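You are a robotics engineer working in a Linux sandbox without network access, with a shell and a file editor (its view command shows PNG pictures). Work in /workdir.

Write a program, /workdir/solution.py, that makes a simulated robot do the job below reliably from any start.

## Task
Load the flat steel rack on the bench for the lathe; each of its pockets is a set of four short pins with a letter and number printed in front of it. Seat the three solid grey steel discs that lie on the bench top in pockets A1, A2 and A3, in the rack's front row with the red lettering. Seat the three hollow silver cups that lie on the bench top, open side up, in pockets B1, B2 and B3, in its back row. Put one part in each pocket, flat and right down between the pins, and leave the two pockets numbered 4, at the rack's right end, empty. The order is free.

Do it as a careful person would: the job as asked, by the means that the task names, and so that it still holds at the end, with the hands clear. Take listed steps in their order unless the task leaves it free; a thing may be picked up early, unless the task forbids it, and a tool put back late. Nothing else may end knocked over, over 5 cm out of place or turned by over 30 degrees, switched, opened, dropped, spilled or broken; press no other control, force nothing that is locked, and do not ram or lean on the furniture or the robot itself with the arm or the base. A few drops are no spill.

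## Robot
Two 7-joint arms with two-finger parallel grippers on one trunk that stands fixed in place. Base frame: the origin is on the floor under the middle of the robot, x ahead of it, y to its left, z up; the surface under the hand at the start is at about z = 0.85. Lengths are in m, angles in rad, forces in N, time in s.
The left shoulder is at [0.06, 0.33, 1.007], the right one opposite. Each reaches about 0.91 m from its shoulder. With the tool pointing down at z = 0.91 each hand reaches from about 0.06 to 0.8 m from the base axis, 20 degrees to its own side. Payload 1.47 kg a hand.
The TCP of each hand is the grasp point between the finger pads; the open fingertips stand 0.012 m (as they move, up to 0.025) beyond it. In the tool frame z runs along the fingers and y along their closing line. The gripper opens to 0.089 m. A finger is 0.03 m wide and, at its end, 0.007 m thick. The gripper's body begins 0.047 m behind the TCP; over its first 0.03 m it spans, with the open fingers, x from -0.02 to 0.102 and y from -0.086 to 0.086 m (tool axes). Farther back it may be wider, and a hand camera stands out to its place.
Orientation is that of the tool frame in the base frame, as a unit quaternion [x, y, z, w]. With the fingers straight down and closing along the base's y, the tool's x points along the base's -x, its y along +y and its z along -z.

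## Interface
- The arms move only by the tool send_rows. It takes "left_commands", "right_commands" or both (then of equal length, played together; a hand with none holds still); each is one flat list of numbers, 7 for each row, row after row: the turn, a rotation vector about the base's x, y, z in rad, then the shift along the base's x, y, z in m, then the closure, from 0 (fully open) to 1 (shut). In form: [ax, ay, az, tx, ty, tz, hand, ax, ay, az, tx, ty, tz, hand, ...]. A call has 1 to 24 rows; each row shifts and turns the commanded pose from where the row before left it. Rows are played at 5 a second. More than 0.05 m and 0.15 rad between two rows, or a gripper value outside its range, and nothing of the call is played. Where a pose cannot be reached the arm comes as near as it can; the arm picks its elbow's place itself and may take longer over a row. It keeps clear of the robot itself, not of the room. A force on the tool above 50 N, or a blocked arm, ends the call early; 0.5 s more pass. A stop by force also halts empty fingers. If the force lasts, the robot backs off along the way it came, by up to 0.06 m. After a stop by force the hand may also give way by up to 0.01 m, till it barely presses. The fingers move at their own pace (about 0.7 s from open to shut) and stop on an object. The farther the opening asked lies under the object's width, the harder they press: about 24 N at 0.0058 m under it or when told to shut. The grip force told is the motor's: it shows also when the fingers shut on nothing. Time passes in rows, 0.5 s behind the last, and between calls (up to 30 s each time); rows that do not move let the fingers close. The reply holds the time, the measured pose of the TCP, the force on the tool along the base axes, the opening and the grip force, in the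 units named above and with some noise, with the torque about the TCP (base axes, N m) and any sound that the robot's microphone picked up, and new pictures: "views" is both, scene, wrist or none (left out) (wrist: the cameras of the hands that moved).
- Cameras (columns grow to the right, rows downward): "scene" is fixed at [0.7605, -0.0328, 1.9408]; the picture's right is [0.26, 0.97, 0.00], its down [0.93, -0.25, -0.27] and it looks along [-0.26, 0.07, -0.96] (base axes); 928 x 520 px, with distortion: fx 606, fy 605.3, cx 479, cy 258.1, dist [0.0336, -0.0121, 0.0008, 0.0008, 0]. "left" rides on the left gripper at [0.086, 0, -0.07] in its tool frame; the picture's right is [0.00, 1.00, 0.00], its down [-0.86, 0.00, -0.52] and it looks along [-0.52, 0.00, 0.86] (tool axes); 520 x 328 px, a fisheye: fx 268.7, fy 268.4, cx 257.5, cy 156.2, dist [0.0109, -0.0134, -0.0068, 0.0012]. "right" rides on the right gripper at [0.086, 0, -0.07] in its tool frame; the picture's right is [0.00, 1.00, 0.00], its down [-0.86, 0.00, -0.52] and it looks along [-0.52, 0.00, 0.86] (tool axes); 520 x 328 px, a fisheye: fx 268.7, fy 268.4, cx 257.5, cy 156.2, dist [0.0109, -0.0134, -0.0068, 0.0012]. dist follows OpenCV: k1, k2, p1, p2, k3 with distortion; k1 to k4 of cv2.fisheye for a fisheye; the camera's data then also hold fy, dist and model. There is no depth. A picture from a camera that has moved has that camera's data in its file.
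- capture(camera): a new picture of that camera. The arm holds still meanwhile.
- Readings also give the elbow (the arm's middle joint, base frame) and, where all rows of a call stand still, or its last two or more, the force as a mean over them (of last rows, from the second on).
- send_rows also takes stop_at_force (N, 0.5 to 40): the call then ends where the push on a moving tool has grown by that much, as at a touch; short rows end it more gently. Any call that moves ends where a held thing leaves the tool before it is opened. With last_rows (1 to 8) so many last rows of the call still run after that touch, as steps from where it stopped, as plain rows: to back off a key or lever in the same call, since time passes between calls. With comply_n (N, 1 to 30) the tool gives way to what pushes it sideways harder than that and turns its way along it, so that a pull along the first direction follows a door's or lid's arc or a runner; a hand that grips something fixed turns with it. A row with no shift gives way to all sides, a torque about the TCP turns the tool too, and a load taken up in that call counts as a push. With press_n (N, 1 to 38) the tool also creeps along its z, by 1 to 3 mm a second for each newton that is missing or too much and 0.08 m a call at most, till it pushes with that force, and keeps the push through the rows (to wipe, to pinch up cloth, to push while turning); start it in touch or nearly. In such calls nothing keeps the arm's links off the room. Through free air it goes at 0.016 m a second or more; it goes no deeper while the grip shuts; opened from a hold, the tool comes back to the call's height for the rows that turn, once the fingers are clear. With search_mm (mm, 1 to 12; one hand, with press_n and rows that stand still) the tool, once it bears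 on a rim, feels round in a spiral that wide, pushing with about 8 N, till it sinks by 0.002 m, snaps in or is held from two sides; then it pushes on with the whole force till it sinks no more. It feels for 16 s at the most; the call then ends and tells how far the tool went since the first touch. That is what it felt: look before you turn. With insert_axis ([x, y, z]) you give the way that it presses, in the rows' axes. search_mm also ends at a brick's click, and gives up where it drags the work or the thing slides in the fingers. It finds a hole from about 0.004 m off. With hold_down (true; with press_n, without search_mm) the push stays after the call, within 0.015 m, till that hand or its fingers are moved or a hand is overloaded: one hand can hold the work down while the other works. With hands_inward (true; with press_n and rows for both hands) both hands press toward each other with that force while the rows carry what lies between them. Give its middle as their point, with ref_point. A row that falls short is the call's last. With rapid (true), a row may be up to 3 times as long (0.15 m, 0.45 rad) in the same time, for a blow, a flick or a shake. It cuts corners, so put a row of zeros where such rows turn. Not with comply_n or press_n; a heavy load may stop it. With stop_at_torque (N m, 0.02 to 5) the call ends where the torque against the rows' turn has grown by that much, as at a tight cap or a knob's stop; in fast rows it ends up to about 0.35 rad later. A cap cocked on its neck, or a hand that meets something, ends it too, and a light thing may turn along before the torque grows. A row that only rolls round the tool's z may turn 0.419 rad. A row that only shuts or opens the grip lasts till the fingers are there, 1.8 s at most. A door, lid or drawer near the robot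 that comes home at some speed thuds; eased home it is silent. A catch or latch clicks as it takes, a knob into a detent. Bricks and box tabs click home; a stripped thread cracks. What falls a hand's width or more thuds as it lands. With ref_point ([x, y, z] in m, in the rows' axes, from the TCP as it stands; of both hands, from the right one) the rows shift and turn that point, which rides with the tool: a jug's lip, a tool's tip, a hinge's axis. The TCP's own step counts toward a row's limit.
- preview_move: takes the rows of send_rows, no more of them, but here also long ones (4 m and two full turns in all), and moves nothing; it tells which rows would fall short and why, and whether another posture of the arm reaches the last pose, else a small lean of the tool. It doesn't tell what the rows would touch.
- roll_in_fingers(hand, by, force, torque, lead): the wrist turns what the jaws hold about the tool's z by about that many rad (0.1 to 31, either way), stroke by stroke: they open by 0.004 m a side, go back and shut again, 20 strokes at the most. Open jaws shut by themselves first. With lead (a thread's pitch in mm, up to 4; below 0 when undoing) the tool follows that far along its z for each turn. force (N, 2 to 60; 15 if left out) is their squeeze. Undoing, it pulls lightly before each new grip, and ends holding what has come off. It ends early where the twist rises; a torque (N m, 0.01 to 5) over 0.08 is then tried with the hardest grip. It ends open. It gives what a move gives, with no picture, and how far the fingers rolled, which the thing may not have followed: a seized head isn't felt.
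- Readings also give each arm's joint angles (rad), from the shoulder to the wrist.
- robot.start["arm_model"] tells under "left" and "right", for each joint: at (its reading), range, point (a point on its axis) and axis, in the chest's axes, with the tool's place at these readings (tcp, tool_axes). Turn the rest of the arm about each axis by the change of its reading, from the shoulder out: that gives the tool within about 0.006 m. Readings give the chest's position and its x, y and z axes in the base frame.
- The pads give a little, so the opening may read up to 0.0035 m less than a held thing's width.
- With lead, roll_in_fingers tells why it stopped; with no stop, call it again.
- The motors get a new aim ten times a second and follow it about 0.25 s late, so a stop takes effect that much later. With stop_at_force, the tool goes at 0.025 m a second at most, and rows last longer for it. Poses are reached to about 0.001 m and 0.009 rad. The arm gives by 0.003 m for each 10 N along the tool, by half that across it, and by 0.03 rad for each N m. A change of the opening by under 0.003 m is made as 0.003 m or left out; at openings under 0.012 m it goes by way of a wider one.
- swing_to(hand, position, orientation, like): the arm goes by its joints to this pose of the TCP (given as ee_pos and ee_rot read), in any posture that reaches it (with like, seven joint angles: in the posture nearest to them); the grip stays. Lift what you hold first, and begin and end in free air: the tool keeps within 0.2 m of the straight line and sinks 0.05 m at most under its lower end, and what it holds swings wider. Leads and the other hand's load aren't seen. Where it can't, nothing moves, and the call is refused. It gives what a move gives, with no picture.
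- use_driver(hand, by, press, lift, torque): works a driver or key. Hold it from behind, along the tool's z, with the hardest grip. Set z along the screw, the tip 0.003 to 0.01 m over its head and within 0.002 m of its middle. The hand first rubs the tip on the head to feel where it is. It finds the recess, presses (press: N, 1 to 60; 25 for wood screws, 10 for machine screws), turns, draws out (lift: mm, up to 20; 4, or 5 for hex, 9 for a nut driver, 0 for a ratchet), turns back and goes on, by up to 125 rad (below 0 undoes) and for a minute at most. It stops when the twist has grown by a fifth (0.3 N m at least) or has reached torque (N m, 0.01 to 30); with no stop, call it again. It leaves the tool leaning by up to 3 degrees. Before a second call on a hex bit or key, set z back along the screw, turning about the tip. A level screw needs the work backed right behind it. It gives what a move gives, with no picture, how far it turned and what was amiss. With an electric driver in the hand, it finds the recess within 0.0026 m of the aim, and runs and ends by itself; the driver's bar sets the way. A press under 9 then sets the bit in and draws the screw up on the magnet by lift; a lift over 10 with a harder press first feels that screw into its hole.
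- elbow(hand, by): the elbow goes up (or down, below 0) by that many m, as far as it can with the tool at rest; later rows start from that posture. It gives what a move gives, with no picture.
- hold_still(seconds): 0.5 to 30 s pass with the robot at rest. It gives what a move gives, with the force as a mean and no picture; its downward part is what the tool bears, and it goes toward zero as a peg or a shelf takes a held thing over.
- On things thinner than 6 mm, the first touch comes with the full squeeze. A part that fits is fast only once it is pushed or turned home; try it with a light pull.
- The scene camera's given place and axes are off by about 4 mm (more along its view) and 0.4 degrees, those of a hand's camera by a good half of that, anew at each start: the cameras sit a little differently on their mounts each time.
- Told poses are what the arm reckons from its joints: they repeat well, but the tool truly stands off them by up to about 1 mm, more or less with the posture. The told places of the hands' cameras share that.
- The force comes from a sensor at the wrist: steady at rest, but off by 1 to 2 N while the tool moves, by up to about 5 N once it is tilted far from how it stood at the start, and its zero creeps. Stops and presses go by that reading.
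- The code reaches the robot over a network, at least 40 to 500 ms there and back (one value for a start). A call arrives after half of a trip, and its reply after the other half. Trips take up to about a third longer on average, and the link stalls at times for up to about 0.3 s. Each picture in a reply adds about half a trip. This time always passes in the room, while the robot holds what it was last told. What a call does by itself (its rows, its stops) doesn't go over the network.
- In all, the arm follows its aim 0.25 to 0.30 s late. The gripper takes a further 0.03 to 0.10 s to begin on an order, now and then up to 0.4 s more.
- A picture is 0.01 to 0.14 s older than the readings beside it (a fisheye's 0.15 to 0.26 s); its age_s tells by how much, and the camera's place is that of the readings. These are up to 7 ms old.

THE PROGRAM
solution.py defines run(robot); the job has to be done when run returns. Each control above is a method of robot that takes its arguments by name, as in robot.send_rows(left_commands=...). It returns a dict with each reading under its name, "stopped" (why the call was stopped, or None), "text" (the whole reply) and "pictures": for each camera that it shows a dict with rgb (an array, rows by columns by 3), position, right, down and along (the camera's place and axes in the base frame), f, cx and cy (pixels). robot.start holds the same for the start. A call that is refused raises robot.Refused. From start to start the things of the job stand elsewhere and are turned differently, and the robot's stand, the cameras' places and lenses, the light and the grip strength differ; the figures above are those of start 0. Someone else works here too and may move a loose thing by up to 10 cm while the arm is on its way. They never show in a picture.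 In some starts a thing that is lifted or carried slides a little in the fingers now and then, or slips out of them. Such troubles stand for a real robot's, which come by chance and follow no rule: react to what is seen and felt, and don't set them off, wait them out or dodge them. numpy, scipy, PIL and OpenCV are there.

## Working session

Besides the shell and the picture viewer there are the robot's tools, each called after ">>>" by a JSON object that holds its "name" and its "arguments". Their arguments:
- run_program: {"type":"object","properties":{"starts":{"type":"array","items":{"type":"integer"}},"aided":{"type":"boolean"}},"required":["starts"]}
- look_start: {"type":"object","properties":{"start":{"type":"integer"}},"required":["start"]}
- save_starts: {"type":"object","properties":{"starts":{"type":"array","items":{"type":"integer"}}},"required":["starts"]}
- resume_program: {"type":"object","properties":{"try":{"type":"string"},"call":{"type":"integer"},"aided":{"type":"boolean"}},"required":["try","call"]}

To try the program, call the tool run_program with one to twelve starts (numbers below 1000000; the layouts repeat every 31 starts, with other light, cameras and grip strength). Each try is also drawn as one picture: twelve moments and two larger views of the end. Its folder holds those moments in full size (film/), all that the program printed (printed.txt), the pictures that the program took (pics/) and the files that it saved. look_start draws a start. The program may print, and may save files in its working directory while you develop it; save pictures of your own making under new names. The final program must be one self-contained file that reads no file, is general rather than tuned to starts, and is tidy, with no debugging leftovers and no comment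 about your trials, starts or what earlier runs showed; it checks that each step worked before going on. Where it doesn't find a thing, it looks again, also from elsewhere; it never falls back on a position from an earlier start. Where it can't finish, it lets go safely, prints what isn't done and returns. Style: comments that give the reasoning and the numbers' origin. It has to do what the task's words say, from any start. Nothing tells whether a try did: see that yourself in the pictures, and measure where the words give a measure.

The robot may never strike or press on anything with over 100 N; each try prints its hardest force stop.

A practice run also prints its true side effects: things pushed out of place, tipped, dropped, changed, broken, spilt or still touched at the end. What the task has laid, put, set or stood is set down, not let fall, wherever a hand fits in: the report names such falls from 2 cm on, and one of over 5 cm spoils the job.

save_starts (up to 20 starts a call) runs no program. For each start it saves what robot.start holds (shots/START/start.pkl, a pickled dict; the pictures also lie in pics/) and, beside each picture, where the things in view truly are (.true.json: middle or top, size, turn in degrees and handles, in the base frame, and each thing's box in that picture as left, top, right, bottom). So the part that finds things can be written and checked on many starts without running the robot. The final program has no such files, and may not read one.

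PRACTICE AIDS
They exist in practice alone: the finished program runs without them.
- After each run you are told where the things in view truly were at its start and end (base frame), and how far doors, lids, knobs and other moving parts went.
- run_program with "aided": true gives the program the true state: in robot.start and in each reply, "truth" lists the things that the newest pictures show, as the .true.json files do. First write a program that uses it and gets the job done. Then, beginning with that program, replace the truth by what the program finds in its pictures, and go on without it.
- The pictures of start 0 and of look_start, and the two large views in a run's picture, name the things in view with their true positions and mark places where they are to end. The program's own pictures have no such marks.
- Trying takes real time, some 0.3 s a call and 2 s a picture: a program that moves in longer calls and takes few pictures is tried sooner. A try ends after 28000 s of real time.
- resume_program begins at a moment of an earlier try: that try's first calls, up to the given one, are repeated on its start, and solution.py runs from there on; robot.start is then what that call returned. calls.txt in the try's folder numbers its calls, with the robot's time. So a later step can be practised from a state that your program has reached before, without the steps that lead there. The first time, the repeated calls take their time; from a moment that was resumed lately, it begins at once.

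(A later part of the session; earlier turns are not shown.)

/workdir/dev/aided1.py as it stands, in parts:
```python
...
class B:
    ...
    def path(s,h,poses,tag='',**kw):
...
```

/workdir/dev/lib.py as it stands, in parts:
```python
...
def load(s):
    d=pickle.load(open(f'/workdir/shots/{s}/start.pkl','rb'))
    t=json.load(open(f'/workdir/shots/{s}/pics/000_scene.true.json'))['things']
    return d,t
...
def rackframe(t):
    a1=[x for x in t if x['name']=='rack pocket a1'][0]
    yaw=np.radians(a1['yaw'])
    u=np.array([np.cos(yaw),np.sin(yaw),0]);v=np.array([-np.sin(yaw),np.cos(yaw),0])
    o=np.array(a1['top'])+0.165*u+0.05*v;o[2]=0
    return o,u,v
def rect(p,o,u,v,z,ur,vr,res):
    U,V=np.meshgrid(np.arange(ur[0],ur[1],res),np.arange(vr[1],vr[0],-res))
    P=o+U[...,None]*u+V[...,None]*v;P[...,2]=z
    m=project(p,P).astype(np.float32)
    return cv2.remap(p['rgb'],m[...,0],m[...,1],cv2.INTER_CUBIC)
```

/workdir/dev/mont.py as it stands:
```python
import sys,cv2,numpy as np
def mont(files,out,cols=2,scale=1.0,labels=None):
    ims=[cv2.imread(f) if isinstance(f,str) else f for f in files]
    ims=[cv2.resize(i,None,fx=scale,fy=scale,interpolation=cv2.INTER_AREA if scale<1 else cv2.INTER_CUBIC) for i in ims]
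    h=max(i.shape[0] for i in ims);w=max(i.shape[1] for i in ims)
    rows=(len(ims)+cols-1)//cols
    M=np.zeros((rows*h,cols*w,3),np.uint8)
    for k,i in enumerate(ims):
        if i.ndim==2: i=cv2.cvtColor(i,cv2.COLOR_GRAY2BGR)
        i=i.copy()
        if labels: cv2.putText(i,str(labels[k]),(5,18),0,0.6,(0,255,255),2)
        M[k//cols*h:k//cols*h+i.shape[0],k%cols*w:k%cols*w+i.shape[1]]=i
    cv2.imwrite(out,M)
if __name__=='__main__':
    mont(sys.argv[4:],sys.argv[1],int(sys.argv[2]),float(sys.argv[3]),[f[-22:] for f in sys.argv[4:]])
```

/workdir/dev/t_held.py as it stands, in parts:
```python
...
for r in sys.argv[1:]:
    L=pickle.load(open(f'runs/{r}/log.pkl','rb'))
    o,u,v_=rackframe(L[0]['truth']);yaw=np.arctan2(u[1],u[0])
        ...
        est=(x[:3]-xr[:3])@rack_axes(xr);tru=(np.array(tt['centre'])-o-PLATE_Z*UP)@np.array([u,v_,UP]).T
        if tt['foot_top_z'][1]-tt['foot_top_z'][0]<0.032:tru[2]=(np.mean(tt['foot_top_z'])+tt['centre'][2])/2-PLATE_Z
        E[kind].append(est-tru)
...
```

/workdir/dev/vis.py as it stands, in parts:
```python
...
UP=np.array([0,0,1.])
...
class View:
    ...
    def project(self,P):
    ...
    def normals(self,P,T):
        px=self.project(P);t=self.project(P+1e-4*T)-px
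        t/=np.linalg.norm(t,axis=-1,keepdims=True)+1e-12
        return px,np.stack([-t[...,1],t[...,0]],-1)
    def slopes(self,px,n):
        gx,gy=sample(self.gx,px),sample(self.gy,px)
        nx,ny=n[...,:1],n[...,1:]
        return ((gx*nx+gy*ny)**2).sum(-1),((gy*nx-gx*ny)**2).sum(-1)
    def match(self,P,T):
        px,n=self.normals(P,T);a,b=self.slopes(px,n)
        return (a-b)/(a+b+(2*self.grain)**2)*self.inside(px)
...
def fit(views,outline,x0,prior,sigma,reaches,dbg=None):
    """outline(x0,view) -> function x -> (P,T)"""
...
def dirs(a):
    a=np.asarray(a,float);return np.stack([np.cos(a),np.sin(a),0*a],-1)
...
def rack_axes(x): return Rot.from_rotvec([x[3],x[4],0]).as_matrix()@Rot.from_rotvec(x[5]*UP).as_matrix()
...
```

View /workdir/dev/m.png

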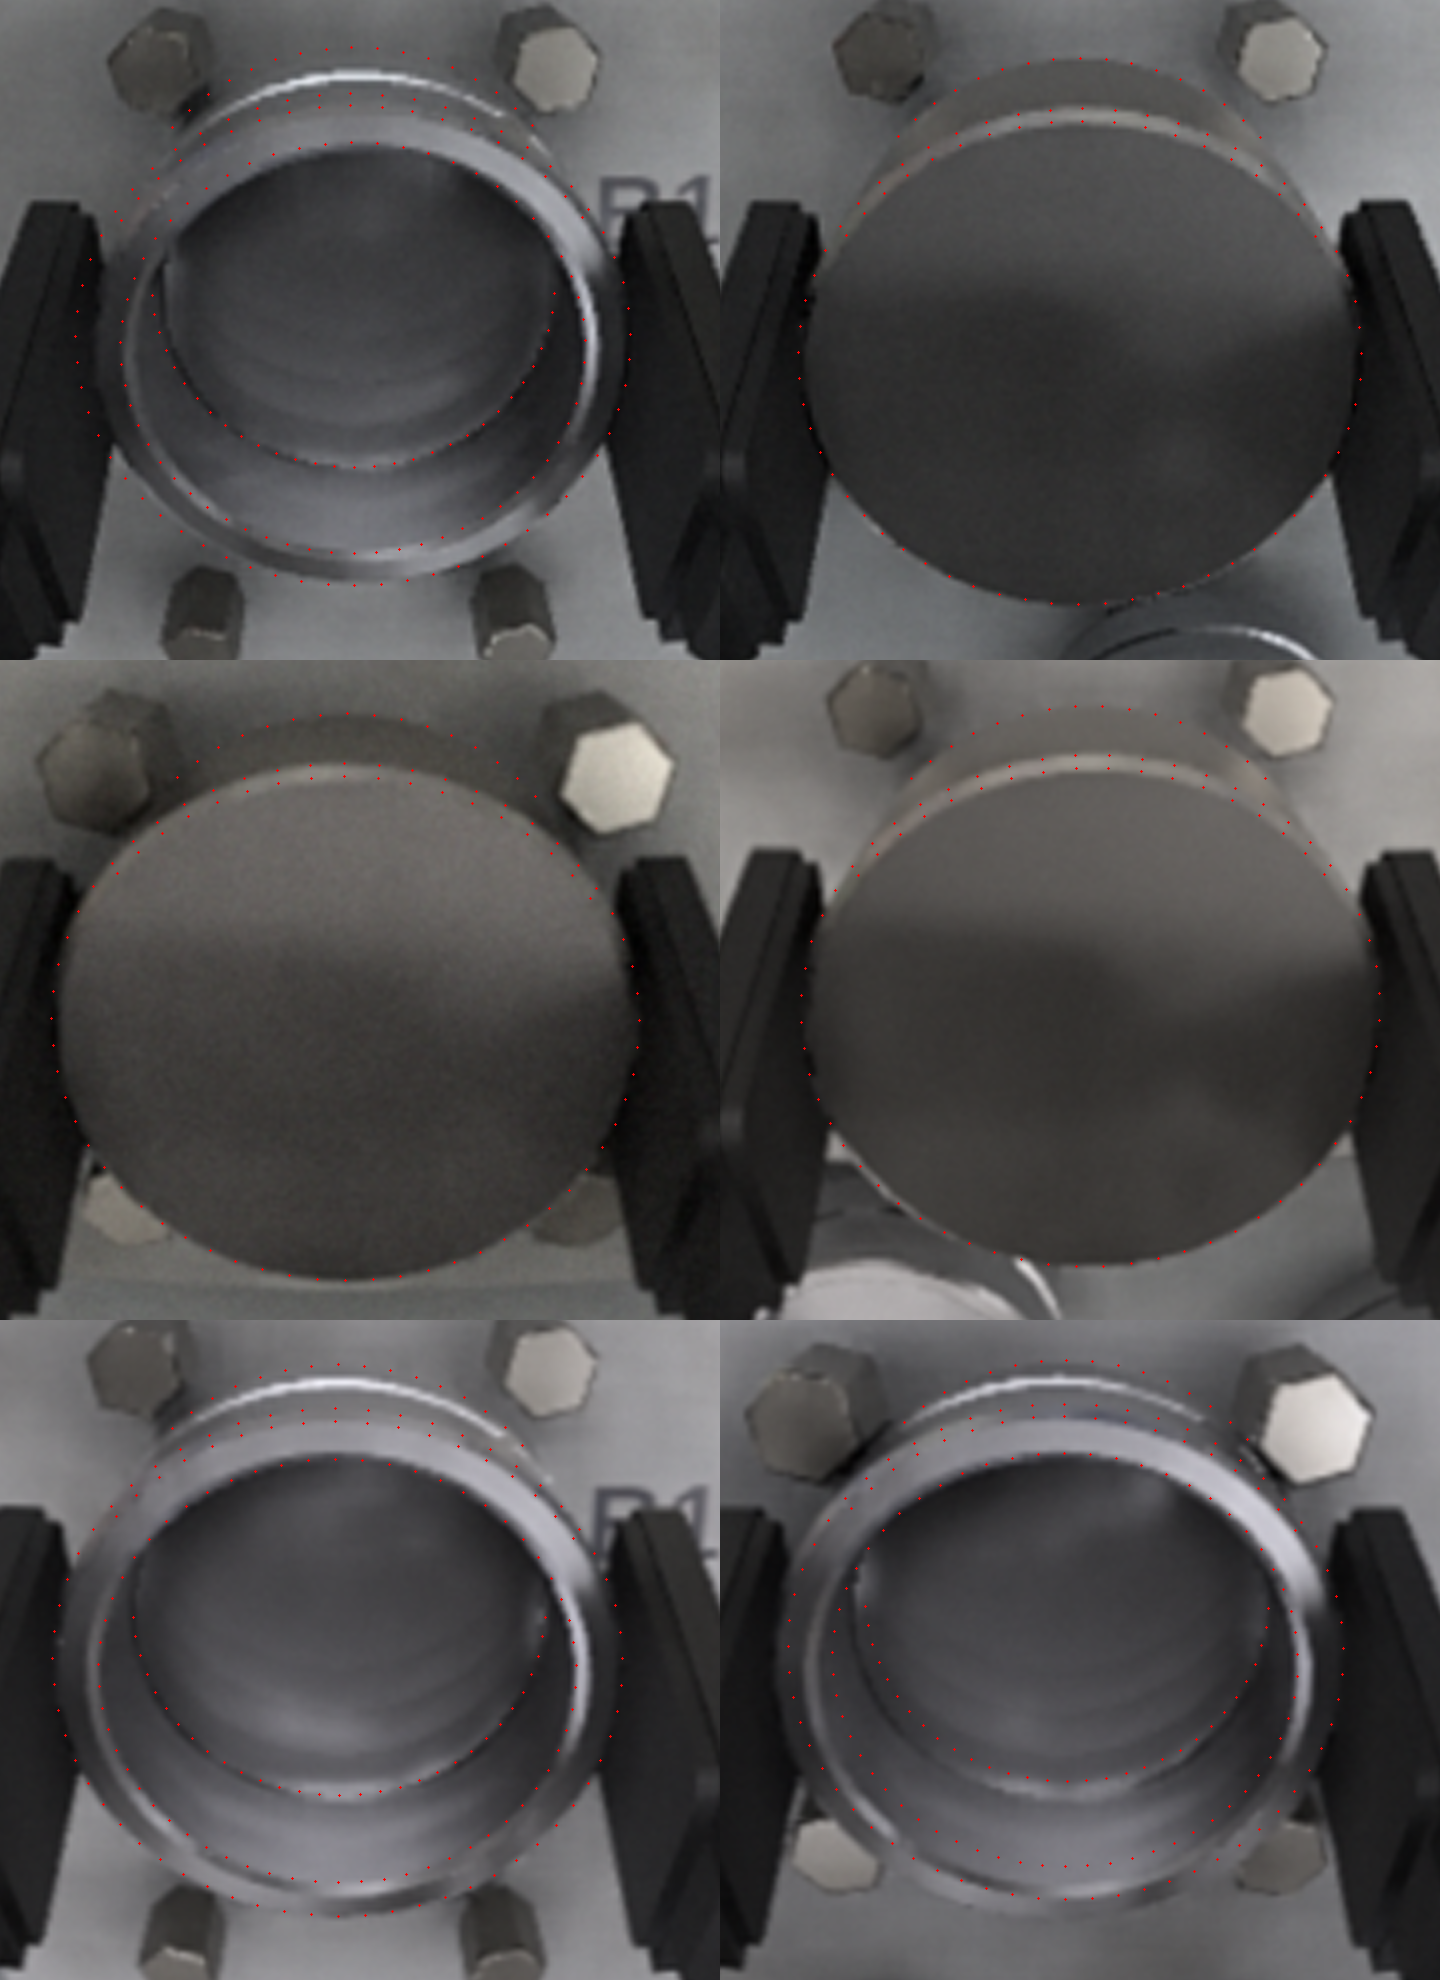

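```bash
cd /workdir; cat > dev/t_prof.py <<'E'
import sys,time,pickle; sys.path.insert(0,'dev')
from vis import *
from mont import mont
from lib import rackframe
np.set_printoptions(precision=1,suppress=True,linewidth=220)
rs=np.arange(0.022,0.033,0.0001);zs=np.arange(-0.002,0.031,0.0002)
acc={k:[] for k in('near','far','all')};ims=[]
for r in ['004_start5','004_start21']:
    L=pickle.load(open(f'runs/{r}/log.pkl','rb'))
    o,u,v_=rackframe(L[0]['truth']);yaw=np.arctan2(u[1],u[0])
    for i,e in enumerate(L):
        if e['tag'] not in('high','low','around'):continue
        v=View(e['pic'])
        x0=np.array([o[0],o[1],PLATE_Z,0,0,yaw])
        xr,q=fit([v],rack_outline,x0,x0,[.005,.005,.004,.006,.006,.01],[8,6,4,3,2,1.5,1.5])
        if q<0.55 or 'cup' not in e['name']:continue
        for t in e['truth']:
            if 'cup' not in t['name'] or t['foot_top_z'][0]>0.851:continue
            c=xr[:3]+rack_axes(xr)@((np.array([*t['centre'][:2],0.85])-o-PLATE_Z*UP)@np.array([u,v_,UP]).T)
            if np.linalg.norm((c-v.origin)[:2])>0.2:continue
            a=np.arange(90)*np.pi/45;n,tt=dirs(a),dirs(a+np.pi/2)
            P=c+rs[None,:,None,None]*n+zs[:,None,None,None]*UP
            m=v.match(P.reshape(-1,90,3),np.broadcast_to(tt,P.shape).reshape(-1,90,3))
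            px,nn=v.normals(P.reshape(-1,90,3),tt);aa,bb=v.slopes(px,nn);m=np.sqrt(np.sqrt(aa))*np.maximum(m,0)
            m=m.reshape(len(zs),len(rs),90);side=n@(v.origin-c)>0.03
            acc['near'].append(m[...,side].mean(-1));acc['far'].append(m[...,~side].mean(-1));acc['all'].append(m.mean(-1))
            if e['tag']!='high':
                p=v.project(c+0.02*UP).astype(int);im=cv2.copyMakeBorder(e['pic']['rgb'],80,80,80,80,0)
                ims.append(im[p[1]:p[1]+160,p[0]:p[0]+160,::-1])
print(len(acc['all']))
out=[]
for k in acc:
    m=np.mean(acc[k],0)[::-1];m=(m-m.min())/(m.max()-m.min());im=cv2.applyColorMap((m*255).astype(np.uint8),cv2.COLORMAP_INFERNO)
    im=cv2.resize(im,None,fx=5,fy=5,interpolation=cv2.INTER_NEAREST)
    for r_ in range(23,33): cv2.putText(im,str(r_),((r_-22)*50-8,15),0,0.45,(255,255,255),1);cv2.line(im,((r_-22)*50+2,20),((r_-22)*50+2,900),(90,90,90),1)
    for z in range(0,31,2): y=int((len(zs)-1-(z+2)*5)*5+2);cv2.putText(im,str(z),(0,y+4),0,0.45,(255,255,255),1);cv2.line(im,(20,y),(600,y),(90,90,90),1)
    out.append(im)
mont(out,'dev/m.png',3)
mont(ims[:12],'dev/m2.png',4,3)
E
python3 dev/t_prof.py
```

```text
33
```

View /workdir/dev/m.png

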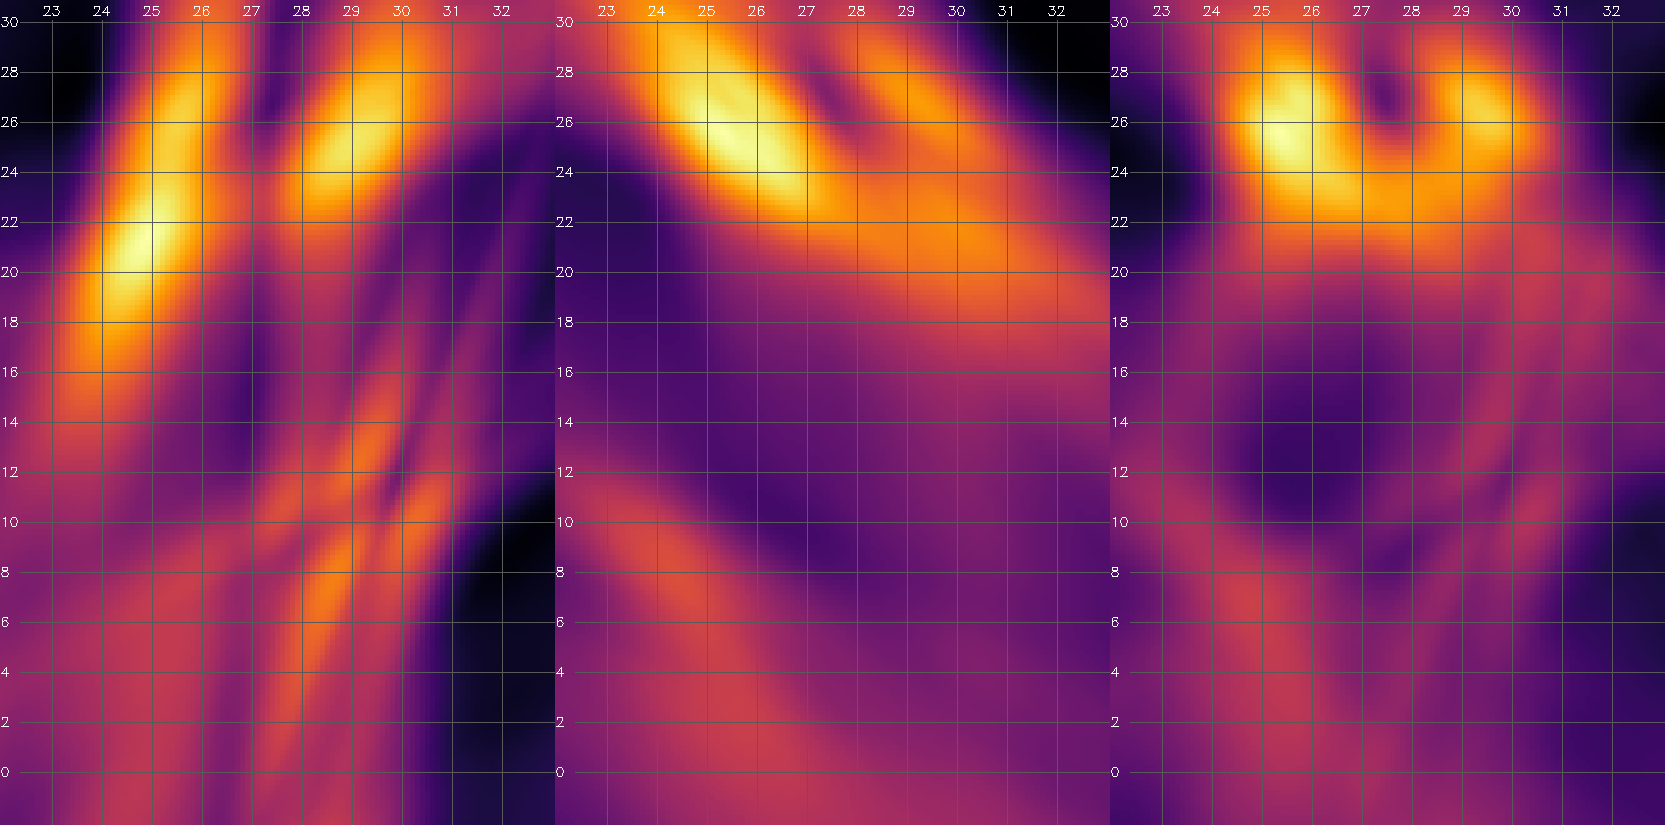

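View /workdir/dev/m2.png

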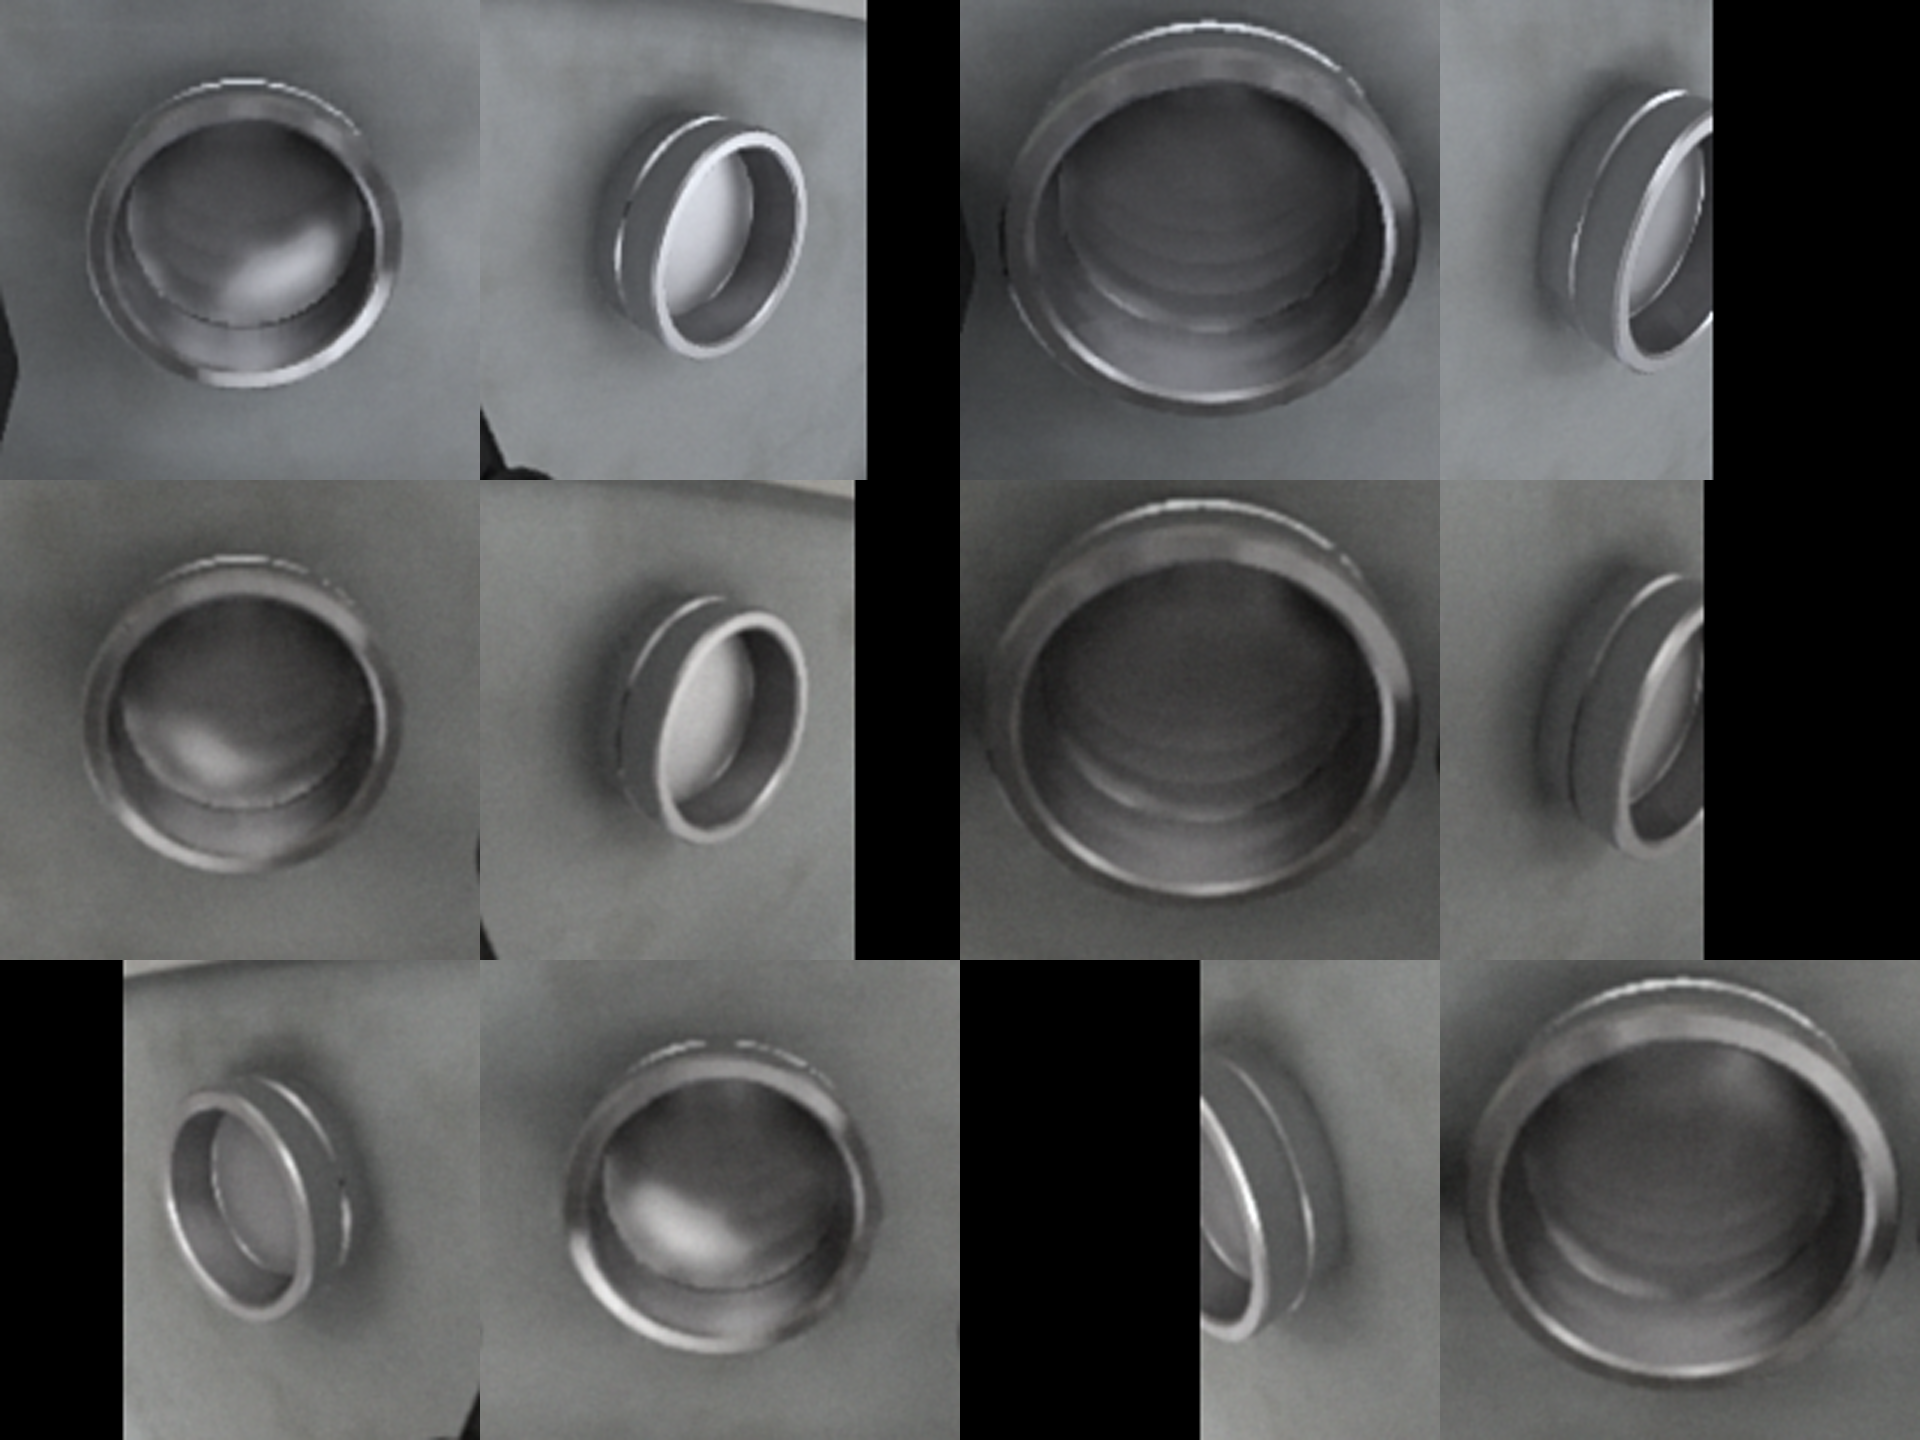

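```bash
cd /workdir; cat > dev/t_sweep.py <<'E'
import sys; sys.path.insert(0,'dev')
from lib import *
from scipy.ndimage import uniform_filter
# plane sweep over all scene pictures in the rack's frame -> height map
data=[]
for s in range(40):
    d,t=load(s);p=d['pictures']['scene'];o,u,v=rackframe(t)
    ref=rect(p,o,u,v,0.862,(-0.2,0.2),(-0.09,0.09),0.002).reshape(-1,3).astype(np.float32)
    p=dict(p);p['rgb']=(p['rgb'].astype(np.float32)/np.median(ref,0)).astype(np.float32)
    data.append((p,o,u,v))
zs=np.arange(0.85,1.35,0.01);C=[];Ms=[]
for z in zs:
    A=np.array([rect(p,o,u,v,z,(-0.6,0.75),(-0.25,0.4),0.003) for p,o,u,v in data])
    A[(A==0).all(-1)]=np.nan
    med=np.nanmedian(A,0);n=(~np.isnan(A[...,0])).sum(0)
    c=np.nanmean(np.minimum(np.abs(A-med).sum(-1),0.7),0);c[n<5]=0.7
    C.append(uniform_filter(np.nan_to_num(c,nan=0.7),5));Ms.append(np.nan_to_num(med))
C=np.array(C);k=C.argmin(0);H=zs[k]
M=np.take_along_axis(np.array(Ms),k[None,...,None],0)[0]
im=cv2.applyColorMap(((H-0.85)/0.5*255).astype(np.uint8),cv2.COLORMAP_JET)
im=cv2.resize(im,None,fx=4,fy=4,interpolation=cv2.INTER_NEAREST);M=cv2.resize(np.clip(M*150,0,255).astype(np.uint8)[:,:,::-1],None,fx=4,fy=4)
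for I in(im,M):
    for a in np.arange(-0.5,0.75,0.1): x=int((a+0.6)/0.003*4);cv2.line(I,(x,0),(x,900),(255,255,255),1);cv2.putText(I,f'{a:.1f}',(x,850),0,0.5,(255,255,255),1)
    for b in np.arange(-0.2,0.4,0.1): y=int((0.4-b)/0.003*4);cv2.line(I,(0,y),(1900,y),(255,255,255),1);cv2.putText(I,f'{b:.1f}',(0,y),0,0.5,(255,255,255),1)
for a,b in[(0.31,0),(0.37,-0.02),(0.37,0.04),(0.37,0.1),(0.42,0.0),(0.07,0.18),(0.18,0.17),(-0.27,0.165),(-0.1,0.3),(-0.36,0.0),(-0.28,0.29)]:
    print(a,b,H[int((0.4-b)/0.003),int((a+0.6)/0.003)])
cv2.imwrite('dev/m.png',np.vstack([im,M]))
E
python3 dev/t_sweep.py 2>/dev/null
```

```text
0.31 0 0.92
0.37 -0.02 1.2000000000000002
0.37 0.04 1.0700000000000003
0.37 0.1 1.0100000000000002
0.42 0.0 1.0300000000000002
0.07 0.18 0.91
0.18 0.17 1.0300000000000002
-0.27 0.165 0.89
-0.1 0.3 1.3000000000000003
-0.36 0.0 0.9600000000000001
-0.28 0.29 1.2400000000000002
```

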